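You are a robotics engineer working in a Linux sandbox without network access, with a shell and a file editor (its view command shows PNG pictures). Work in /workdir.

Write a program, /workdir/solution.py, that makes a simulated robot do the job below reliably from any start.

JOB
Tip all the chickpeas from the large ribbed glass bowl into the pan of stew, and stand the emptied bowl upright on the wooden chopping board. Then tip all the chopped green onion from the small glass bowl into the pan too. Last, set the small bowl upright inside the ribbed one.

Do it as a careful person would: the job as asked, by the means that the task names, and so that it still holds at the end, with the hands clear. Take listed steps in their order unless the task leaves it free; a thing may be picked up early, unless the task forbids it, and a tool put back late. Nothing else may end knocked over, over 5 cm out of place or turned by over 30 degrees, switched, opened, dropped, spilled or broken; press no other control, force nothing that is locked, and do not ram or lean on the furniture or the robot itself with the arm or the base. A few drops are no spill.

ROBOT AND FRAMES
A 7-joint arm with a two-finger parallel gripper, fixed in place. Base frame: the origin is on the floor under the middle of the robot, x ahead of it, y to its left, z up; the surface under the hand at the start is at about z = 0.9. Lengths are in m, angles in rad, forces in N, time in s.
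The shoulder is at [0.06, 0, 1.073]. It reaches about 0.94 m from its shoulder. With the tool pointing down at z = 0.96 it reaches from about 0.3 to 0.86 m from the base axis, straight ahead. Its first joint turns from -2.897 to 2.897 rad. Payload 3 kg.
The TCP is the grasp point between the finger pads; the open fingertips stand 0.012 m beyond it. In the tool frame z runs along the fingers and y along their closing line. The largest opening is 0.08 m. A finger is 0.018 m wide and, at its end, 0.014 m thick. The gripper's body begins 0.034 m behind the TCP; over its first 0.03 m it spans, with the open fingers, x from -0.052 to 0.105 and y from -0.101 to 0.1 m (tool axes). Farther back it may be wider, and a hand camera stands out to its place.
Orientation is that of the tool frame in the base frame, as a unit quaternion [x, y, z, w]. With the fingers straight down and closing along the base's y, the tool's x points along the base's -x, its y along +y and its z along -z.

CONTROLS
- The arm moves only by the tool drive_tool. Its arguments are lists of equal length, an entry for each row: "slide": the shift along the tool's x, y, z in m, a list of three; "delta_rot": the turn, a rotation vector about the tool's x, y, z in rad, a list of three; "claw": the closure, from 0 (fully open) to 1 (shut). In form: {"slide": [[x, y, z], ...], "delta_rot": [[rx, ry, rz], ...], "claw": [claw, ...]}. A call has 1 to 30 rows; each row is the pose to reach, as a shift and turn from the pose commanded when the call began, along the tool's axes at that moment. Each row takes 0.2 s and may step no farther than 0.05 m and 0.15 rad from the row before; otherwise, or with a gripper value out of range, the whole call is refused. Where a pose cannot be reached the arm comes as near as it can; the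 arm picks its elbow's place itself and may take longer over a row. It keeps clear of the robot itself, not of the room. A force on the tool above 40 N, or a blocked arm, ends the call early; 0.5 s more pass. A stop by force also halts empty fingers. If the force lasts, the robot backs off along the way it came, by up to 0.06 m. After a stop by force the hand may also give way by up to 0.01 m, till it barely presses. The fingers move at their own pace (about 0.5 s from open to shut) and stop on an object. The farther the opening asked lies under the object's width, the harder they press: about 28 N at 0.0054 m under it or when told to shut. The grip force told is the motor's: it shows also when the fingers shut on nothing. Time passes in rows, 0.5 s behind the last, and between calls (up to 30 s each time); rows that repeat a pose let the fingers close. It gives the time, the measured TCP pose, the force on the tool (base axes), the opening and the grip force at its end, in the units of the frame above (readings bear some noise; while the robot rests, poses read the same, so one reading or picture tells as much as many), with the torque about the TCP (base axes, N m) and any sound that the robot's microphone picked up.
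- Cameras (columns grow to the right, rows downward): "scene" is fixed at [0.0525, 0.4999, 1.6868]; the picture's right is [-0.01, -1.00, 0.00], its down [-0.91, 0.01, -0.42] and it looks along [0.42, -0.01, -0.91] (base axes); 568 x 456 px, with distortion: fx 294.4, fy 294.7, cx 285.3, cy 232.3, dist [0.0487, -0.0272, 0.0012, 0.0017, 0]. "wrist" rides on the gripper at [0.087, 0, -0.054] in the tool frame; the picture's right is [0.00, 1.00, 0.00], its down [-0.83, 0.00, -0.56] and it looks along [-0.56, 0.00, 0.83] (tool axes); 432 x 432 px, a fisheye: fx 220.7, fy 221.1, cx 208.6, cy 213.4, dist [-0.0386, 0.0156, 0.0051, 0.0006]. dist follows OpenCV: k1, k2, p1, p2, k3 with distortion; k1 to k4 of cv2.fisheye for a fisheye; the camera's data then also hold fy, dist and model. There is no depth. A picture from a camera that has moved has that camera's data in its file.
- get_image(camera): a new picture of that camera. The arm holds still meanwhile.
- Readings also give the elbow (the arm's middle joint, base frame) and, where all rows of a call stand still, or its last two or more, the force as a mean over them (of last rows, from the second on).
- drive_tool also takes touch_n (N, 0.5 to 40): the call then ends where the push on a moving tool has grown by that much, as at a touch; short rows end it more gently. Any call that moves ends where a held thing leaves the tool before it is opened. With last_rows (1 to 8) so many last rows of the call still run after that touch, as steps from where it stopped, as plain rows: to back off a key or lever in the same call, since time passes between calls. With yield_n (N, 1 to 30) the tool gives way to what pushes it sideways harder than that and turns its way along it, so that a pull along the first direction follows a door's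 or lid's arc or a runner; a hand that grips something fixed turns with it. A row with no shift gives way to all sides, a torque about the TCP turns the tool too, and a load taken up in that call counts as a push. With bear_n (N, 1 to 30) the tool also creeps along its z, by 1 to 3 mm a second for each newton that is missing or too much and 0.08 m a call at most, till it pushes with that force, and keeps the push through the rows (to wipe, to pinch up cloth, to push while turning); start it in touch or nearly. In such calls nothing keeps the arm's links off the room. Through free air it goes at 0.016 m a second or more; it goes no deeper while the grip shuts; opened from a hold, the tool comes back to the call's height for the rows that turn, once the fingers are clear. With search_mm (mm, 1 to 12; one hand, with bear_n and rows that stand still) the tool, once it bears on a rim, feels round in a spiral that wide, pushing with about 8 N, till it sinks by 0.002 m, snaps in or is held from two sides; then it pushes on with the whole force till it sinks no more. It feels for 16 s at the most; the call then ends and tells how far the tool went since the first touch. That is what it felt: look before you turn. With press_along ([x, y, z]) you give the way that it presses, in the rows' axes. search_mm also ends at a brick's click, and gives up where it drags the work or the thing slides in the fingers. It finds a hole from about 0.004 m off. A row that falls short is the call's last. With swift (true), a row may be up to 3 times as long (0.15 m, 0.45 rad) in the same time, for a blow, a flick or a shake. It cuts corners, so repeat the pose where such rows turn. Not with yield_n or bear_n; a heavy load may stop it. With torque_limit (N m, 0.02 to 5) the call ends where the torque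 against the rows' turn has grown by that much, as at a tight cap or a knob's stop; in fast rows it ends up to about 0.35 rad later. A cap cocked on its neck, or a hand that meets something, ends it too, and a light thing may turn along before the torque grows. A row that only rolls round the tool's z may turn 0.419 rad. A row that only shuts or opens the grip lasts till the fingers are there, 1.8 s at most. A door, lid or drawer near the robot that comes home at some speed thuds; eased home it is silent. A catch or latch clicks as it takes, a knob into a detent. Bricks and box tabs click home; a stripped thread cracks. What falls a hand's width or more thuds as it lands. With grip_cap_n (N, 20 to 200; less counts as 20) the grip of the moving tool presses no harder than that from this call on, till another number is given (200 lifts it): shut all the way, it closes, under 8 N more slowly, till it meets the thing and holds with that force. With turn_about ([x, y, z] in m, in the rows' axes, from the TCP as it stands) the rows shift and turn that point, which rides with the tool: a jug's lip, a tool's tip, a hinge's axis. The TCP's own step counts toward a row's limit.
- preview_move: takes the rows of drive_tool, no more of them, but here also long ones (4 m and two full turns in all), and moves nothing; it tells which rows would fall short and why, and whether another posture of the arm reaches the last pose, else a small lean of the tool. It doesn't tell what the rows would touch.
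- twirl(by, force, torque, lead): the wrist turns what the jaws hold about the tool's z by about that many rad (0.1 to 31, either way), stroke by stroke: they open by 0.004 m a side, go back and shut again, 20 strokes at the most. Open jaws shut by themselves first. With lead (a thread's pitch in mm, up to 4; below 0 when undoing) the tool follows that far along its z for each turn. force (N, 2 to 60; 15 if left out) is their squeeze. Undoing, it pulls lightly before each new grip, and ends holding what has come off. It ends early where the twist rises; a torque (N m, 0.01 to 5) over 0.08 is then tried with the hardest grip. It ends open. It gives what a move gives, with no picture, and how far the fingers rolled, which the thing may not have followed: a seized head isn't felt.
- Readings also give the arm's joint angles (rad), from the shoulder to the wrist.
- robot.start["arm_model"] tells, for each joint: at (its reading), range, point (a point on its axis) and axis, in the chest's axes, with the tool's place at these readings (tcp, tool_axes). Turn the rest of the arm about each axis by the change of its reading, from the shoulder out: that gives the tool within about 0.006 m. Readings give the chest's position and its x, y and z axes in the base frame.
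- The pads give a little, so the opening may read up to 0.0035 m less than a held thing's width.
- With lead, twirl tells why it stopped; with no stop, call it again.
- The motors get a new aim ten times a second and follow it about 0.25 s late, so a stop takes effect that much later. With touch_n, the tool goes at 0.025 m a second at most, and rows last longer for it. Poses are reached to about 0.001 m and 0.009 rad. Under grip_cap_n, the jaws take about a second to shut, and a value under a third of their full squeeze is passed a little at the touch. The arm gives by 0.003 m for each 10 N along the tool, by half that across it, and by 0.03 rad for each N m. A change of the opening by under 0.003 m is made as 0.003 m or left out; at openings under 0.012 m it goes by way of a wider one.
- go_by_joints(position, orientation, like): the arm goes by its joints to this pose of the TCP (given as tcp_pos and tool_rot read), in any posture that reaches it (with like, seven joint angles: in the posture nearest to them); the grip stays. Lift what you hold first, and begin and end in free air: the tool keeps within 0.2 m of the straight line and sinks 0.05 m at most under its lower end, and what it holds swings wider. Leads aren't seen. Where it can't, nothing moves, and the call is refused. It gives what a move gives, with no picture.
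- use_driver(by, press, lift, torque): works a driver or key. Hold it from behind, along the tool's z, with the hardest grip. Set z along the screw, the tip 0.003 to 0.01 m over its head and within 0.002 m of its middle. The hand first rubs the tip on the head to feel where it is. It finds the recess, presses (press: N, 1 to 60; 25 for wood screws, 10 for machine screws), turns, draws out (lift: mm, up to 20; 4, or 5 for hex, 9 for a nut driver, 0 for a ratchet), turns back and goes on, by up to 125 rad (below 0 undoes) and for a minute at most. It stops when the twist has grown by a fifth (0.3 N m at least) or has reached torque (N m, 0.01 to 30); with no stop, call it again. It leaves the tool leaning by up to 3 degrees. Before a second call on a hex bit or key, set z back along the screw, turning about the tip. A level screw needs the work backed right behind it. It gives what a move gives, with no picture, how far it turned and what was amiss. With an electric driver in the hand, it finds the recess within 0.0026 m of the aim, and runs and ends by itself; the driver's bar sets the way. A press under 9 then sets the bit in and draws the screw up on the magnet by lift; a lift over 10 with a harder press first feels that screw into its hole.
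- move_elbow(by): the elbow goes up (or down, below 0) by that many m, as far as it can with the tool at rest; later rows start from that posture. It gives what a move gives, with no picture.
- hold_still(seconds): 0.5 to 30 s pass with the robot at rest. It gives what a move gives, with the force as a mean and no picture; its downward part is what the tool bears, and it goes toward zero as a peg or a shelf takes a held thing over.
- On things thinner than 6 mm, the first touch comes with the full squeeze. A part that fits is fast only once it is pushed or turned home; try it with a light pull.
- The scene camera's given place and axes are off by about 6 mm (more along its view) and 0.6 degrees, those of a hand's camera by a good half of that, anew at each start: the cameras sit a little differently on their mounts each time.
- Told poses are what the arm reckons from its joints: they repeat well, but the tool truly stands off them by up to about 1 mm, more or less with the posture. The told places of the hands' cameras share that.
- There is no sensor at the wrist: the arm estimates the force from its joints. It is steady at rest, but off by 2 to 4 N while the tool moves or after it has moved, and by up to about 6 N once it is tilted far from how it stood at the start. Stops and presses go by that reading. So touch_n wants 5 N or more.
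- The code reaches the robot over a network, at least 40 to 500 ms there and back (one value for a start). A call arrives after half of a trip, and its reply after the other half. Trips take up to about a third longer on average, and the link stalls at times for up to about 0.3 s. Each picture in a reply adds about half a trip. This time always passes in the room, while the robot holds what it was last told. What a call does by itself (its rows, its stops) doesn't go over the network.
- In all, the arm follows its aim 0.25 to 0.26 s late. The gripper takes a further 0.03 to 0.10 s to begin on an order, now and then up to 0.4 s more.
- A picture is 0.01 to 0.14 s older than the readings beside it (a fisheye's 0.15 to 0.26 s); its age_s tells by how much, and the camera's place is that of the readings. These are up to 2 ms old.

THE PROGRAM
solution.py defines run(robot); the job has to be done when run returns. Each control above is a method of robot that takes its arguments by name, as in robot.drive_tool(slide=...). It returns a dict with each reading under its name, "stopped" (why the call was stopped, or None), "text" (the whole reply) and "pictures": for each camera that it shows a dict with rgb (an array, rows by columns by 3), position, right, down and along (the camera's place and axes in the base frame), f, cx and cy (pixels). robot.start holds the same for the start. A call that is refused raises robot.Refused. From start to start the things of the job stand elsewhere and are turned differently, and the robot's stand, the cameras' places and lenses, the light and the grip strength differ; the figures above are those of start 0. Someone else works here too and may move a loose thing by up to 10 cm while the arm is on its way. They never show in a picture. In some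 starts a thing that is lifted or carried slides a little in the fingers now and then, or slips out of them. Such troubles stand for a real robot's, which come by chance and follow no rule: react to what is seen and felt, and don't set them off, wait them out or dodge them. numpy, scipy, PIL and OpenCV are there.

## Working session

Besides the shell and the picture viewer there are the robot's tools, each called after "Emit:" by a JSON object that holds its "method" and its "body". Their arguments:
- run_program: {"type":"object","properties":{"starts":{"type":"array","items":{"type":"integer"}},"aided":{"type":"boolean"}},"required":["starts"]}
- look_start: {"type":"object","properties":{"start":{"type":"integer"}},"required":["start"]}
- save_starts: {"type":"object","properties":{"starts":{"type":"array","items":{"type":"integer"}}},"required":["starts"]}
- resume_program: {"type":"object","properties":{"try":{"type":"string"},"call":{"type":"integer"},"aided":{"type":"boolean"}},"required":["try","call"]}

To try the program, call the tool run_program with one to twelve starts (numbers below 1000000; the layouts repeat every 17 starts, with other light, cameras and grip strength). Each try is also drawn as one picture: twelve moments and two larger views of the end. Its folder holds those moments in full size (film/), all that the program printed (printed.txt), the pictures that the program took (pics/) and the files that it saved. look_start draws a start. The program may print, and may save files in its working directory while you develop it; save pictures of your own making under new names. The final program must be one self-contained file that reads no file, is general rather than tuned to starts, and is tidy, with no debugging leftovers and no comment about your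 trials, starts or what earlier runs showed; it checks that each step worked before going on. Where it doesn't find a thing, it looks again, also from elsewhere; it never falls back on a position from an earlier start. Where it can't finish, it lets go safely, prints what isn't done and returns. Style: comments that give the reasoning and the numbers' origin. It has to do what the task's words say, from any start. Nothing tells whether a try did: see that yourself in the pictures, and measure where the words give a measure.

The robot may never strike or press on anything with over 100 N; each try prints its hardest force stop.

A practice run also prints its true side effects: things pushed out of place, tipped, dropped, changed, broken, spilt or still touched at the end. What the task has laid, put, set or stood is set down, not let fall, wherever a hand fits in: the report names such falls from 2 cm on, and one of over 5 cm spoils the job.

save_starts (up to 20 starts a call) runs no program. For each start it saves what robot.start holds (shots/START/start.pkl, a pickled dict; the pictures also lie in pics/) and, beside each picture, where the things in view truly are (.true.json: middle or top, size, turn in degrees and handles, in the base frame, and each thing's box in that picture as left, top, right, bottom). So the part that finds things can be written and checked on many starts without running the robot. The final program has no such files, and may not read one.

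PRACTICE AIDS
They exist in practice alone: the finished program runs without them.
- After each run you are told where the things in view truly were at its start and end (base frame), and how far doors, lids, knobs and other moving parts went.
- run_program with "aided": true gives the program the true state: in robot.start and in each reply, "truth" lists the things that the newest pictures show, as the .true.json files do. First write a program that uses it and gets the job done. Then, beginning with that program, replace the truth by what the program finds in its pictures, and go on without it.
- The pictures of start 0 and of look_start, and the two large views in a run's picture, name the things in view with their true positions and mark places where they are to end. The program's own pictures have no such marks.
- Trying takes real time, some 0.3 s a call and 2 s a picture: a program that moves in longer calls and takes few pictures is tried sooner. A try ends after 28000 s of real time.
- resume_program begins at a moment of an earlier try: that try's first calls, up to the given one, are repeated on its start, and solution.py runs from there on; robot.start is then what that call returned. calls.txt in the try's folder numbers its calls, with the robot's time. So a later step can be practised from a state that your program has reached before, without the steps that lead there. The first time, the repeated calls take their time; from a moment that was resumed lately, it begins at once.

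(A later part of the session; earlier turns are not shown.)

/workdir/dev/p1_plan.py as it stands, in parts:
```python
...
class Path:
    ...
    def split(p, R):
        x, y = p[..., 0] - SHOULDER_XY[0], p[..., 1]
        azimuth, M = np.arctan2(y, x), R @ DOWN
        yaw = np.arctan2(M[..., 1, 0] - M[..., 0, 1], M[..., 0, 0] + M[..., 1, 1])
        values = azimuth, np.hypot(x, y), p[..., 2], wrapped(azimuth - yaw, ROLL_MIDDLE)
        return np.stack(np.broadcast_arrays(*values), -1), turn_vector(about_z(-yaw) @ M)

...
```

Emit:
{"method": "run_program", "body": {"starts": [124,125,126,127,128,129,130,131,132,133,134,135], "aided": false}}

```text
start 124: the program ran to its end; ended at 229 s after 98 calls; force stops 0; side effects: none; picture: runs/062_start124/film.png
truly, at the start (base frame, m): ribbed glass bowl middle [0.832, -0.239, 0.963], turned 9.0 degrees; saute pan middle [0.679, 0.445, 0.966], turned -11.0 degrees; bamboo chopping board middle [0.61, -0.158, 0.911], turned -1.0 degrees; small glass bowl middle [0.516, -0.201, 0.946], turned -1.0 degrees
truly, at the end (base frame, m): ribbed glass bowl middle [0.833, -0.234, 0.963], turned 43.0 degrees; saute pan middle [0.679, 0.445, 0.966], turned -11.0 degrees; bamboo chopping board middle [0.61, -0.158, 0.911], turned -1.0 degrees; small glass bowl middle [0.836, -0.231, 0.952], turned 114.0 degrees; chickpea bowl top [0.833, -0.234, 0.928], turned 43.0 degrees
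truly, parts that move: pepper mill head turns from 0 (shut) to 360 (open) degrees: -0 at the start, -0 to -0 on the way, -0 at the end

start 125: the program ran to its end; ended at 187 s after 96 calls; force stops 0; side effects: none; picture: runs/062_start125/film.png
truly, at the start (base frame, m): ribbed glass bowl middle [0.317, 0.461, 0.963], turned -35.0 degrees; saute pan middle [0.647, 0.372, 0.966], turned -146.0 degrees; bamboo chopping board middle [0.214, 0.674, 0.911], turned -45.0 degrees; small glass bowl middle [0.117, 0.709, 0.946], turned -45.0 degrees; chickpea bowl top [0.317, 0.461, 0.928], turned -35.0 degrees; phone middle [-0.007, 0.499, 0.905], turned -43.0 degrees
truly, at the end (base frame, m): ribbed glass bowl middle [0.321, 0.463, 0.963], turned 73.0 degrees; saute pan middle [0.647, 0.372, 0.966], turned -147.0 degrees; bamboo chopping board middle [0.214, 0.674, 0.911], turned -45.0 degrees; small glass bowl middle [0.322, 0.459, 0.952], turned -120.0 degrees; chickpea bowl top [0.321, 0.463, 0.928], turned 73.0 degrees
truly, parts that move: pepper mill head turns from 0 (shut) to 360 (open) degrees: -0 at the start, -0 to -0 on the way, -0 at the end; hob power key slides from 0 (shut) to 2 (open) mm: -0 at the start, -0 to -0 on the way, -0 at the end; rear zone key slides from 0 (shut) to 2 (open) mm: -0 at the start, -0 to -0 on the way, -0 at the end; front zone key slides from 0 (shut) to 2 (open) mm: -0 at the start, -0 to -0 on the way, -0 at the end; minus key slides from 0 (shut) to 2 (open) mm: -0 at the start, -0 to -0 on the way, -0 at the end; plus key slides from 0 (shut) to 2 (open) mm: -0 at the start, -0 to -0 on the way, -0 at the end

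start 126: the program ran to its end; ended at 206 s after 98 calls; force stops 0; side effects: none; picture: runs/062_start126/film.png
truly, at the start (base frame, m): ribbed glass bowl middle [0.5, 0.152, 0.963], turned -80.0 degrees; saute pan middle [0.67, -0.145, 0.966], turned 168.0 degrees; bamboo chopping board middle [0.579, 0.375, 0.911], turned -90.0 degrees; small glass bowl middle [0.534, 0.468, 0.946], turned -90.0 degrees; chickpea bowl top [0.5, 0.152, 0.928], turned -80.0 degrees; phone middle [0.298, 0.408, 0.905], turned -88.0 degrees
truly, at the end (base frame, m): ribbed glass bowl middle [0.5, 0.147, 0.963], turned 159.0 degrees; saute pan middle [0.67, -0.145, 0.966], turned 168.0 degrees; bamboo chopping board middle [0.579, 0.375, 0.911], turned -90.0 degrees; small glass bowl middle [0.496, 0.143, 0.952], turned -153.0 degrees; chickpea bowl top [0.5, 0.147, 0.928], turned 159.0 degrees
truly, parts that move: pepper mill head turns from 0 (shut) to 360 (open) degrees: -0 at the start, -0 to -0 on the way, -0 at the end; hob power key slides from 0 (shut) to 2 (open) mm: -0 at the start, -0 to -0 on the way, -0 at the end; rear zone key slides from 0 (shut) to 2 (open) mm: -0 at the start, -0 to -0 on the way, -0 at the end; front zone key slides from 0 (shut) to 2 (open) mm: -0 at the start, -0 to -0 on the way, -0 at the end; minus key slides from 0 (shut) to 2 (open) mm: -0 at the start, -0 to -0 on the way, -0 at the end; plus key slides from 0 (shut) to 2 (open) mm: -0 at the start, -0 to -0 on the way, -0 at the end

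start 127: the program ran to its end; ended at 204 s after 95 calls; force stops 0; side effects: none; picture: runs/062_start127/film.png
truly, at the start (base frame, m): ribbed glass bowl middle [0.246, 0.532, 0.963], turned -35.0 degrees; saute pan middle [0.576, 0.442, 0.966], turned -146.0 degrees; bamboo chopping board middle [0.144, 0.745, 0.911], turned -45.0 degrees; small glass bowl middle [0.047, 0.779, 0.946], turned -45.0 degrees; chickpea bowl top [0.246, 0.532, 0.928], turned -35.0 degrees; phone middle [-0.078, 0.57, 0.905], turned -43.0 degrees
truly, at the end (base frame, m): ribbed glass bowl middle [0.239, 0.531, 0.963], turned 14.0 degrees; saute pan middle [0.576, 0.442, 0.966], turned -147.0 degrees; bamboo chopping board middle [0.144, 0.745, 0.911], turned -45.0 degrees; small glass bowl middle [0.238, 0.525, 0.952], turned -120.0 degrees; chickpea bowl top [0.239, 0.531, 0.928], turned 14.0 degrees
truly, parts that move: pepper mill head turns from 0 (shut) to 360 (open) degrees: -0 at the start, -0 to -0 on the way, -0 at the end; hob power key slides from 0 (shut) to 2 (open) mm: -0 at the start, -0 to -0 on the way, -0 at the end; rear zone key slides from 0 (shut) to 2 (open) mm: -0 at the start, -0 to -0 on the way, -0 at the end; front zone key slides from 0 (shut) to 2 (open) mm: -0 at the start, -0 to -0 on the way, -0 at the end; minus key slides from 0 (shut) to 2 (open) mm: -0 at the start, -0 to -0 on the way, -0 at the end; plus key slides from 0 (shut) to 2 (open) mm: -0 at the start, -0 to -0 on the way, -0 at the end

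start 128: the program ran to its end; ended at 206 s after 98 calls; force stops 0; side effects: none; picture: runs/062_start128/film.png
truly, at the start (base frame, m): ribbed glass bowl middle [0.352, 0.496, 0.963], turned -35.0 degrees; saute pan middle [0.682, 0.407, 0.966], turned -146.0 degrees; bamboo chopping board middle [0.25, 0.71, 0.911], turned -45.0 degrees; small glass bowl middle [0.153, 0.744, 0.946], turned -45.0 degrees; chickpea bowl top [0.352, 0.496, 0.928], turned -35.0 degrees; phone middle [0.028, 0.535, 0.905], turned -43.0 degrees
truly, at the end (base frame, m): ribbed glass bowl middle [0.35, 0.499, 0.963], turned 25.0 degrees; saute pan middle [0.682, 0.407, 0.966], turned -146.0 degrees; bamboo chopping board middle [0.25, 0.71, 0.911], turned -45.0 degrees; small glass bowl middle [0.348, 0.495, 0.952], turned -15.0 degrees; chickpea bowl top [0.35, 0.499, 0.928], turned 25.0 degrees
truly, parts that move: hob power key slides from 0 (shut) to 2 (open) mm: -0 at the start, -0 to -0 on the way, -0 at the end; rear zone key slides from 0 (shut) to 2 (open) mm: -0 at the start, -0 to -0 on the way, -0 at the end; front zone key slides from 0 (shut) to 2 (open) mm: -0 at the start, -0 to -0 on the way, -0 at the end; minus key slides from 0 (shut) to 2 (open) mm: -0 at the start, -0 to -0 on the way, -0 at the end; pepper mill head turns from 0 (shut) to 360 (open) degrees: -0 at the start, -0 to -0 on the way, -0 at the end; plus key slides from 0 (shut) to 2 (open) mm: -0 at the start, -0 to -0 on the way, -0 at the end

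start 129: the program ran to its end; ended at 190 s after 96 calls; force stops 0; side effects: none; picture: runs/062_start129/film.png
truly, at the start (base frame, m): ribbed glass bowl middle [0.317, 0.532, 0.963], turned -35.0 degrees; saute pan middle [0.647, 0.443, 0.966], turned -146.0 degrees; bamboo chopping board middle [0.214, 0.745, 0.911], turned -45.0 degrees; small glass bowl middle [0.117, 0.779, 0.946], turned -45.0 degrees; chickpea bowl top [0.317, 0.532, 0.928], turned -35.0 degrees; phone middle [-0.007, 0.57, 0.905], turned -43.0 degrees
truly, at the end (base frame, m): ribbed glass bowl middle [0.318, 0.529, 0.963], turned 10.0 degrees; saute pan middle [0.647, 0.443, 0.966], turned -146.0 degrees; bamboo chopping board middle [0.214, 0.745, 0.911], turned -45.0 degrees; small glass bowl middle [0.316, 0.524, 0.952], turned -135.0 degrees; chickpea bowl top [0.318, 0.529, 0.928], turned 10.0 degrees
truly, parts that move: pepper mill head turns from 0 (shut) to 360 (open) degrees: -0 at the start, -0 to -0 on the way, -0 at the end; hob power key slides from 0 (shut) to 2 (open) mm: -0 at the start, -0 to -0 on the way, -0 at the end; rear zone key slides from 0 (shut) to 2 (open) mm: -0 at the start, -0 to -0 on the way, -0 at the end; front zone key slides from 0 (shut) to 2 (open) mm: -0 at the start, -0 to -0 on the way, -0 at the end; minus key slides from 0 (shut) to 2 (open) mm: -0 at the start, -0 to -0 on the way, -0 at the end; plus key slides from 0 (shut) to 2 (open) mm: -0 at the start, -0 to -0 on the way, -0 at the end

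start 130: the program ran to its end; ended at 203 s after 96 calls; force stops 0; side effects: none; picture: runs/062_start130/film.png
truly, at the start (base frame, m): ribbed glass bowl middle [0.281, 0.496, 0.963], turned -35.0 degrees; saute pan middle [0.612, 0.407, 0.966], turned -146.0 degrees; bamboo chopping board middle [0.179, 0.71, 0.911], turned -45.0 degrees; small glass bowl middle [0.082, 0.744, 0.946], turned -45.0 degrees; chickpea bowl top [0.281, 0.496, 0.928], turned -35.0 degrees; hob power key middle [0.331, 0.28, 0.904], slid to -0.0 (shut 0.0, open 0.002); rear zone key middle [0.363, 0.247, 0.904], slid to -0.0 (shut 0.0, open 0.002); front zone key middle [0.396, 0.215, 0.904], slid to -0.0 (shut 0.0, open 0.002); slotted wooden spatula middle [0.41, 0.473, 0.929], turned 48.0 degrees
truly, at the end (base frame, m): ribbed glass bowl middle [0.28, 0.497, 0.963], turned -75.0 degrees; saute pan middle [0.612, 0.407, 0.966], turned -147.0 degrees; bamboo chopping board middle [0.179, 0.71, 0.911], turned -45.0 degrees; small glass bowl middle [0.278, 0.491, 0.952], turned -135.0 degrees; chickpea bowl top [0.28, 0.497, 0.928], turned -75.0 degrees
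truly, parts that move: hob power key slides from 0 (shut) to 2 (open) mm: -0 at the start, -0 to -0 on the way, -0 at the end; rear zone key slides from 0 (shut) to 2 (open) mm: -0 at the start, -0 to -0 on the way, -0 at the end; front zone key slides from 0 (shut) to 2 (open) mm: -0 at the start, -0 to -0 on the way, -0 at the end; pepper mill head turns from 0 (shut) to 360 (open) degrees: -0 at the start, -0 to -0 on the way, -0 at the end; minus key slides from 0 (shut) to 2 (open) mm: -0 at the start, -0 to -0 on the way, -0 at the end; plus key slides from 0 (shut) to 2 (open) mm: -0 at the start, -0 to -0 on the way, -0 at the end

start 131: the program ran to its end; ended at 183 s after 96 calls; force stops 0; side effects: none; picture: runs/062_start131/film.png
truly, at the start (base frame, m): ribbed glass bowl middle [0.352, 0.497, 0.963], turned -35.0 degrees; saute pan middle [0.682, 0.407, 0.966], turned -146.0 degrees; bamboo chopping board middle [0.249, 0.71, 0.911], turned -45.0 degrees; small glass bowl middle [0.152, 0.744, 0.946], turned -45.0 degrees; chickpea bowl top [0.352, 0.497, 0.928], turned -35.0 degrees; phone middle [0.028, 0.535, 0.905], turned -43.0 degrees
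truly, at the end (base frame, m): ribbed glass bowl middle [0.346, 0.498, 0.963], turned 46.0 degrees; saute pan middle [0.682, 0.407, 0.966], turned -146.0 degrees; bamboo chopping board middle [0.249, 0.71, 0.911], turned -45.0 degrees; small glass bowl middle [0.342, 0.495, 0.952], turned 27.0 degrees; chickpea bowl top [0.346, 0.498, 0.928], turned 46.0 degrees
truly, parts that move: pepper mill head turns from 0 (shut) to 360 (open) degrees: -0 at the start, -0 to -0 on the way, -0 at the end; hob power key slides from 0 (shut) to 2 (open) mm: -0 at the start, -0 to -0 on the way, -0 at the end; rear zone key slides from 0 (shut) to 2 (open) mm: -0 at the start, -0 to -0 on the way, -0 at the end; front zone key slides from 0 (shut) to 2 (open) mm: -0 at the start, -0 to -0 on the way, -0 at the end; minus key slides from 0 (shut) to 2 (open) mm: -0 at the start, -0 to -0 on the way, -0 at the end; plus key slides from 0 (shut) to 2 (open) mm: -0 at the start, -0 to -0 on the way, -0 at the end

start 132: the program ran to its end; ended at 188 s after 95 calls; force stops 0; side effects: none; picture: runs/062_start132/film.png
truly, at the start (base frame, m): ribbed glass bowl middle [0.317, 0.532, 0.963], turned -35.0 degrees; saute pan middle [0.647, 0.442, 0.966], turned -146.0 degrees; bamboo chopping board middle [0.214, 0.745, 0.911], turned -45.0 degrees; small glass bowl middle [0.117, 0.779, 0.946], turned -45.0 degrees; chickpea bowl top [0.317, 0.532, 0.928], turned -35.0 degrees; phone middle [-0.007, 0.57, 0.905], turned -43.0 degrees
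truly, at the end (base frame, m): ribbed glass bowl middle [0.317, 0.53, 0.963], turned 26.0 degrees; saute pan middle [0.647, 0.442, 0.966], turned -147.0 degrees; bamboo chopping board middle [0.214, 0.745, 0.911], turned -45.0 degrees; small glass bowl middle [0.313, 0.525, 0.952], turned -135.0 degrees; chickpea bowl top [0.317, 0.53, 0.928], turned 26.0 degrees
truly, parts that move: pepper mill head turns from 0 (shut) to 360 (open) degrees: -0 at the start, -0 to -0 on the way, -0 at the end; hob power key slides from 0 (shut) to 2 (open) mm: -0 at the start, -0 to -0 on the way, -0 at the end; rear zone key slides from 0 (shut) to 2 (open) mm: -0 at the start, -0 to -0 on the way, -0 at the end; front zone key slides from 0 (shut) to 2 (open) mm: -0 at the start, -0 to -0 on the way, -0 at the end; minus key slides from 0 (shut) to 2 (open) mm: -0 at the start, -0 to -0 on the way, -0 at the end; plus key slides from 0 (shut) to 2 (open) mm: -0 at the start, -0 to -0 on the way, -0 at the end

start 133: the program ran to its end; ended at 200 s after 96 calls; force stops 0; side effects: none; picture: runs/062_start133/film.png
truly, at the start (base frame, m): ribbed glass bowl middle [0.281, 0.497, 0.963], turned -35.0 degrees; saute pan middle [0.612, 0.407, 0.966], turned -146.0 degrees; bamboo chopping board middle [0.179, 0.71, 0.911], turned -45.0 degrees; small glass bowl middle [0.082, 0.744, 0.946], turned -45.0 degrees; chickpea bowl top [0.281, 0.497, 0.928], turned -35.0 degrees; slotted wooden spatula middle [0.41, 0.473, 0.929], turned 48.0 degrees; hob power key middle [0.331, 0.28, 0.904], slid to -0.0 (shut 0.0, open 0.002); rear zone key middle [0.363, 0.248, 0.904], slid to -0.0 (shut 0.0, open 0.002)
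truly, at the end (base frame, m): ribbed glass bowl middle [0.281, 0.5, 0.963], turned -68.0 degrees; saute pan middle [0.612, 0.407, 0.966], turned -146.0 degrees; bamboo chopping board middle [0.179, 0.71, 0.911], turned -45.0 degrees; small glass bowl middle [0.279, 0.498, 0.952], turned -134.0 degrees; chickpea bowl top [0.281, 0.5, 0.928], turned -68.0 degrees
truly, parts that move: hob power key slides from 0 (shut) to 2 (open) mm: -0 at the start, -0 to -0 on the way, -0 at the end; rear zone key slides from 0 (shut) to 2 (open) mm: -0 at the start, -0 to -0 on the way, -0 at the end; pepper mill head turns from 0 (shut) to 360 (open) degrees: -0 at the start, -0 to -0 on the way, -0 at the end; front zone key slides from 0 (shut) to 2 (open) mm: -0 at the start, -0 to -0 on the way, -0 at the end; plus key slides from 0 (shut) to 2 (open) mm: -0 at the start, -0 to -0 on the way, -0 at the end; minus key slides from 0 (shut) to 2 (open) mm: -0 at the start, -0 to -0 on the way, -0 at the end

start 134: the program ran to its end; ended at 193 s after 95 calls; force stops 0; side effects: none; picture: runs/062_start134/film.png
truly, at the start (base frame, m): ribbed glass bowl middle [0.317, 0.532, 0.963], turned -35.0 degrees; saute pan middle [0.647, 0.442, 0.966], turned -146.0 degrees; bamboo chopping board middle [0.214, 0.745, 0.911], turned -45.0 degrees; small glass bowl middle [0.117, 0.779, 0.946], turned -45.0 degrees; chickpea bowl top [0.317, 0.532, 0.928], turned -35.0 degrees
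truly, at the end (base frame, m): ribbed glass bowl middle [0.319, 0.53, 0.963], turned 43.0 degrees; saute pan middle [0.647, 0.442, 0.966], turned -147.0 degrees; bamboo chopping board middle [0.214, 0.745, 0.911], turned -45.0 degrees; small glass bowl middle [0.317, 0.527, 0.952], turned 15.0 degrees; chickpea bowl top [0.319, 0.53, 0.928], turned 43.0 degrees
truly, parts that move: pepper mill head turns from 0 (shut) to 360 (open) degrees: -0 at the start, -0 to -0 on the way, -0 at the end; hob power key slides from 0 (shut) to 2 (open) mm: -0 at the start, -0 to -0 on the way, -0 at the end; rear zone key slides from 0 (shut) to 2 (open) mm: -0 at the start, -0 to -0 on the way, -0 at the end; front zone key slides from 0 (shut) to 2 (open) mm: -0 at the start, -0 to -0 on the way, -0 at the end; minus key slides from 0 (shut) to 2 (open) mm: -0 at the start, -0 to -0 on the way, -0 at the end; plus key slides from 0 (shut) to 2 (open) mm: -0 at the start, -0 to -0 on the way, -0 at the end

start 135: the program ran to its end; ended at 209 s after 103 calls; force stops 0; side effects: spilled 4 ml or g; picture: runs/062_start135/film.png
truly, at the start (base frame, m): ribbed glass bowl middle [0.281, 0.497, 0.963], turned -35.0 degrees; saute pan middle [0.612, 0.407, 0.966], turned -146.0 degrees; bamboo chopping board middle [0.179, 0.71, 0.911], turned -45.0 degrees; small glass bowl middle [0.082, 0.744, 0.946], turned -45.0 degrees; chickpea bowl top [0.281, 0.497, 0.928], turned -35.0 degrees; phone middle [-0.043, 0.535, 0.905], turned -43.0 degrees
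truly, at the end (base frame, m): ribbed glass bowl middle [0.28, 0.498, 0.963], turned -66.0 degrees; saute pan middle [0.612, 0.407, 0.966], turned -146.0 degrees; bamboo chopping board middle [0.179, 0.71, 0.911], turned -45.0 degrees; small glass bowl middle [0.277, 0.497, 0.952], turned 165.0 degrees; chickpea bowl top [0.28, 0.498, 0.928], turned -66.0 degrees
truly, parts that move: pepper mill head turns from 0 (shut) to 360 (open) degrees: -0 at the start, -0 to -0 on the way, -0 at the end; hob power key slides from 0 (shut) to 2 (open) mm: -0 at the start, -0 to -0 on the way, -0 at the end; rear zone key slides from 0 (shut) to 2 (open) mm: -0 at the start, -0 to -0 on the way, -0 at the end; front zone key slides from 0 (shut) to 2 (open) mm: -0 at the start, -0 to -0 on the way, -0 at the end; minus key slides from 0 (shut) to 2 (open) mm: -0 at the start, -0 to -0 on the way, -0 at the end; plus key slides from 0 (shut) to 2 (open) mm: -0 at the start, -0 to -0 on the way, -0 at the end
```

```bash
cd /workdir && cmp dev/solution_052.py solution.py && echo same; for d in runs/062_start*; do echo "== $d"; cat $d/printed.txt; done; ls runs/062_start135 runs/062_start135/film runs/062_start135/pics; ls dev
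```

```text
same
== runs/062_start124
== runs/062_start125
== runs/062_start126
== runs/062_start127
== runs/062_start128
== runs/062_start129
== runs/062_start130
== runs/062_start131
== runs/062_start132
== runs/062_start133
== runs/062_start134
== runs/062_start135
runs/062_start135:
calls.txt
film
film.png
pics
printed.txt
solution.py

runs/062_start135/film:
00_0s.png
01_19s.png
02_30s.png
03_50s.png
04_66s.png
05_88s.png
06_100s.png
07_120s.png
08_135s.png
09_160s.png
10_183s.png
11_209s.png

runs/062_start135/pics:
000_scene.json
000_scene.png
000_wrist.json
000_wrist.png
008_wrist.json
008_wrist.png
012_wrist.json
012_wrist.png
015_wrist.json
015_wrist.png
020_wrist.json
020_wrist.png
026_wrist.json
026_wrist.png
031_wrist.json
031_wrist.png
036_wrist.json
036_wrist.png
041_wrist.json
041_wrist.png
046_wrist.json
046_wrist.png
056_wrist.json
056_wrist.png
071_wrist.json
071_wrist.png
076_wrist.json
076_wrist.png
082_wrist.json
082_wrist.png
087_wrist.json
087_wrist.png
092_wrist.json
092_wrist.png
097_wrist.json
097_wrist.png
103_wrist.json
103_wrist.png
112_wrist.json
112_wrist.png
117_wrist.json
117_wrist.png
127_wrist.json
127_wrist.png
ba.py
base.py
build.sh
cam.py
e1.py
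e2.py
e3.py
e4.py
e5.py
e6.py
e7.py
e8.py
e9.py
ends.py
exp_lift.py
exp_res.py
exp_res2.py
fault.py
fitik.py
lib.py
mk10.py
mk11.py
mk9.py
mont.py
mp.py
ms.py
p0_head.py
p1_plan.py
p2_arm.py
p3_old.py
p3_see.py
p4_job.py
ring.py
show.py
simplan.py
slides.py
solution_052.py
spy.py
t1.py
t10.py
t11.py
t12.py
t13.py
t14.py
t15.py
t16.py
t17.py
t18.py
t19.py
t2.py
t20.py
t21.py
t22.py
t23.py
t24.py
t25.py
t26.py
t27.py
t28.py
t29.py
t3.py
t4.py
t40.py
t41.py
t42.py
t43.py
t5.py
t6.py
t7.py
t8.py
t9.py
truthworld.py
```

View /workdir/runs/062_start135/film.png

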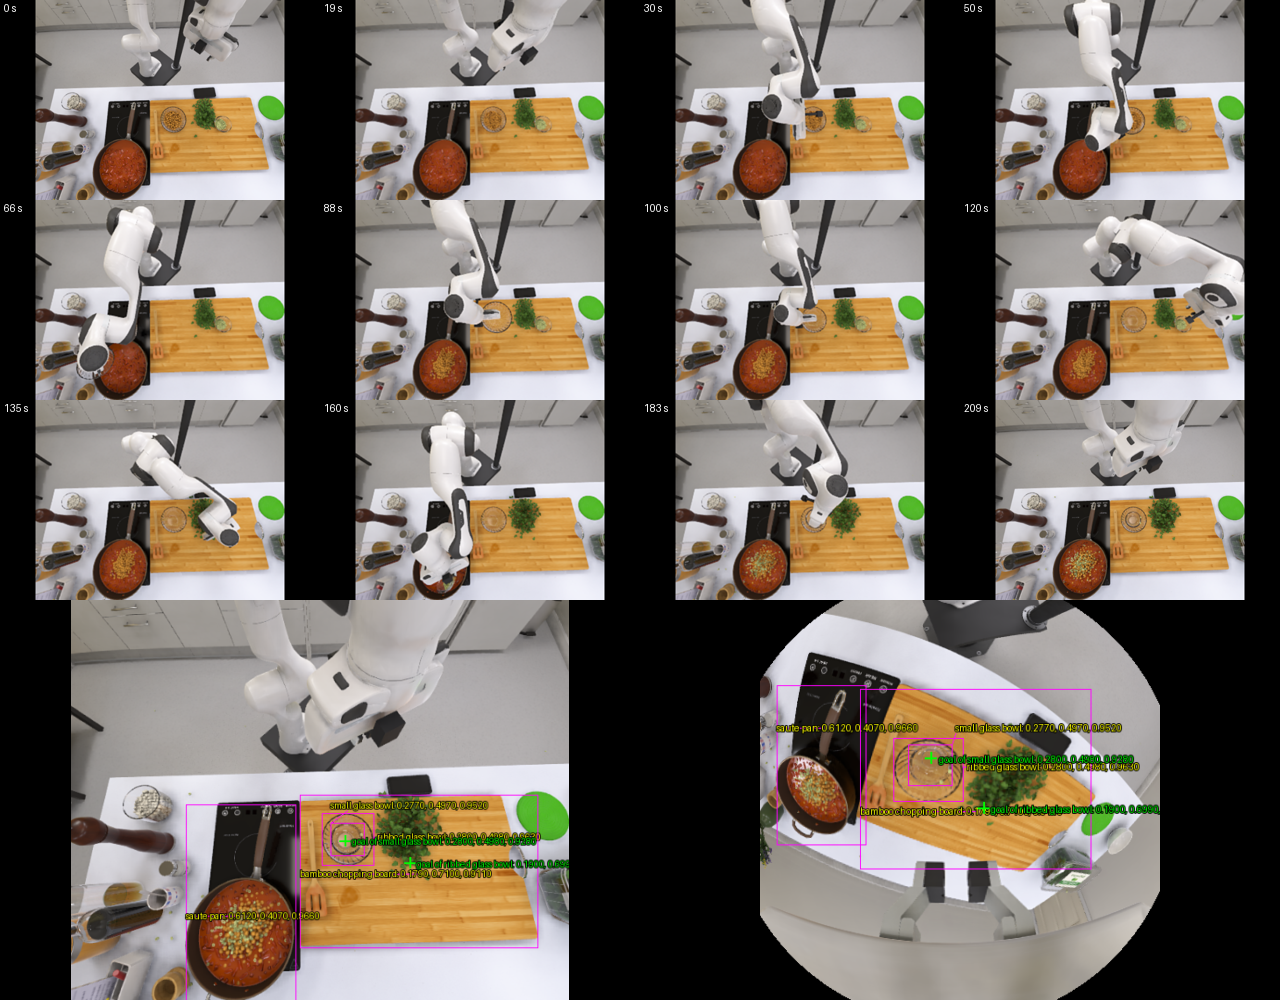

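```bash
cd /workdir && cat dev/ends.py; cat dev/mont.py; cat runs/062_start135/calls.txt | cut -c1-170 | sed -n 60,135p
```

```text
import sys,glob,cv2,numpy as np
# last film frame + last hand picture of each run
T=[]
for d in sorted(sum([glob.glob(g) for g in sys.argv[2:]],[])):
    a=cv2.imread(sorted(glob.glob(d+'/film/*'))[-1])[60:,72:568]
    b=cv2.resize(cv2.imread(sorted(glob.glob(d+'/pics/*wrist.png'))[-1])[0:340,46:386],(340,340))
    t=np.hstack([a,b]); cv2.putText(t,d.split('start')[-1],(5,25),0,.9,(0,255,255),2); T.append(cv2.resize(t,None,fx=.85,fy=.85,interpolation=cv2.INTER_AREA))
if len(T)%2: T.append(T[0]*0)
cv2.imwrite(sys.argv[1],np.vstack([np.hstack(T[i:i+2]) for i in range(0,len(T),2)]))
import sys,pickle,numpy as np,cv2
from PIL import Image
def mont(ims,cols,out,scale=1):
    h=max(i.shape[0] for i in ims); w=max(i.shape[1] for i in ims)
    rows=-(-len(ims)//cols); a=np.zeros((rows*h,cols*w,3),np.uint8)
    for k,i in enumerate(ims):
        if i.ndim==2: i=np.dstack([i]*3)
        a[k//cols*h:k//cols*h+i.shape[0],k%cols*w:k%cols*w+i.shape[1]]=i
    if scale!=1: a=cv2.resize(a,None,fx=scale,fy=scale,interpolation=cv2.INTER_CUBIC if scale>1 else cv2.INTER_AREA)
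    Image.fromarray(a).save(out)
if __name__=='__main__':
    out,cols,scale=sys.argv[1],int(sys.argv[2]),float(sys.argv[3])
    mont([np.array(Image.open(f).convert('RGB')) for f in sys.argv[4:]],cols,out,scale)
60 119.6 s drive_tool
61 122.3 s drive_tool
62 123.5 s hold_still
63 123.7 s get_image
64 125.1 s preview_move
65 127.6 s drive_tool
66 128.8 s hold_still
67 129.0 s get_image
68 134.0 s drive_tool
69 135.1 s drive_tool
70 136.3 s hold_still
71 136.5 s get_image
72 139.6 s drive_tool
73 142.5 s drive_tool
74 143.7 s hold_still
75 143.9 s get_image
76 144.5 s preview_move
77 151.4 s drive_tool
78 154.6 s drive_tool
79 155.7 s hold_still
80 155.9 s get_image
81 160.3 s drive_tool
82 167.0 s drive_tool
83 169.9 s drive_tool
84 171.6 s hold_still
85 176.8 s drive_tool
86 178.0 s hold_still
87 178.2 s get_image
88 178.6 s preview_move
89 183.0 s drive_tool
90 184.2 s hold_still
91 184.3 s get_image
92 190.7 s drive_tool
93 193.5 s drive_tool
94 194.6 s drive_tool
95 196.9 s drive_tool
96 198.6 s drive_tool
97 198.9 s preview_move
98 201.6 s drive_tool
99 202.8 s hold_still
100 203.1 s get_image
101 206.2 s drive_tool
102 208.7 s go_by_joints
```

```bash
cd /workdir && python3 - <<'E'
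from PIL import Image, ImageDraw
import glob
fs=sorted(glob.glob('runs/062_start135/pics/*_wrist.png'))[9:]
W=432
im=Image.new('RGB',(W*4,W*3))
for k,f in enumerate(fs):
    i=Image.open(f).convert('RGB'); ImageDraw.Draw(i).text((4,4),f.split('/')[-1],fill='yellow'); im.paste(i,((k%4)*W,(k//4)*W))
im.save('/tmp/m135.png'); print(len(fs))
E
```

```text
12
```

View /tmp/m135.png

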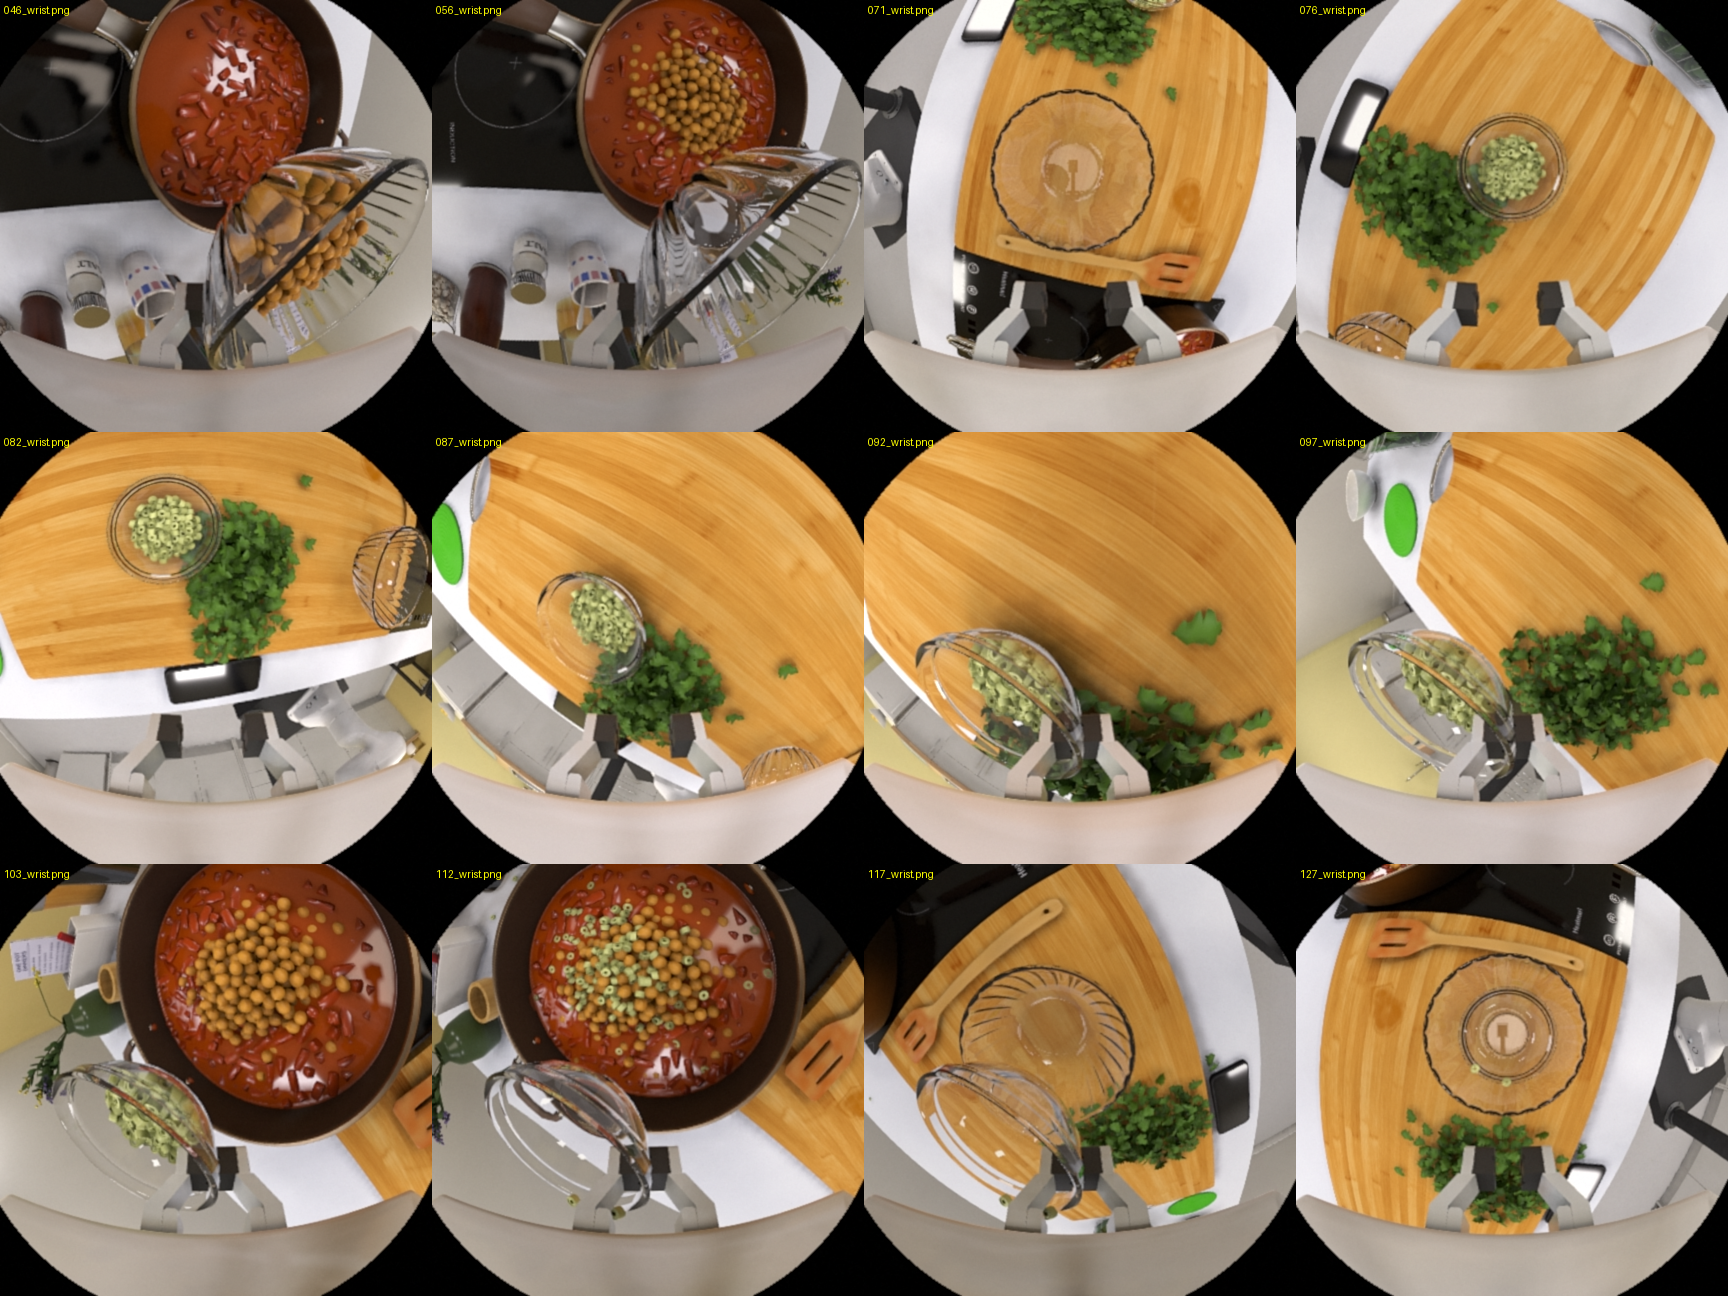

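```bash
cd /workdir && python3 - <<'E'
import cv2,numpy as np,glob
d='runs/062_start135'
a=cv2.imread(d+'/pics/112_wrist.png')[260:400,40:240]
b=cv2.imread(d+'/pics/127_wrist.png')[100:240,110:310]
c=cv2.imread(d+'/pics/117_wrist.png')[170:310,220:420]
fs=sorted(glob.glob(d+'/film/*'))
e=cv2.imread(fs[0])[170:310,300:500]; f=cv2.imread(fs[-1])[170:310,300:500]
g=cv2.imread(d+'/pics/127_wrist.png')[230:370,100:300]
T=[cv2.resize(x,None,fx=3,fy=3,interpolation=cv2.INTER_CUBIC) for x in (a,b,c,e,f,g)]
cv2.imwrite('/tmp/z135.png',np.vstack([np.hstack(T[:3]),np.hstack(T[3:])]))
E
python3 dev/ends.py /tmp/endsA.png 'runs/062_start12[4-9]'; python3 dev/ends.py /tmp/endsB.png 'runs/062_start13*'
```

```text
(no output)
```

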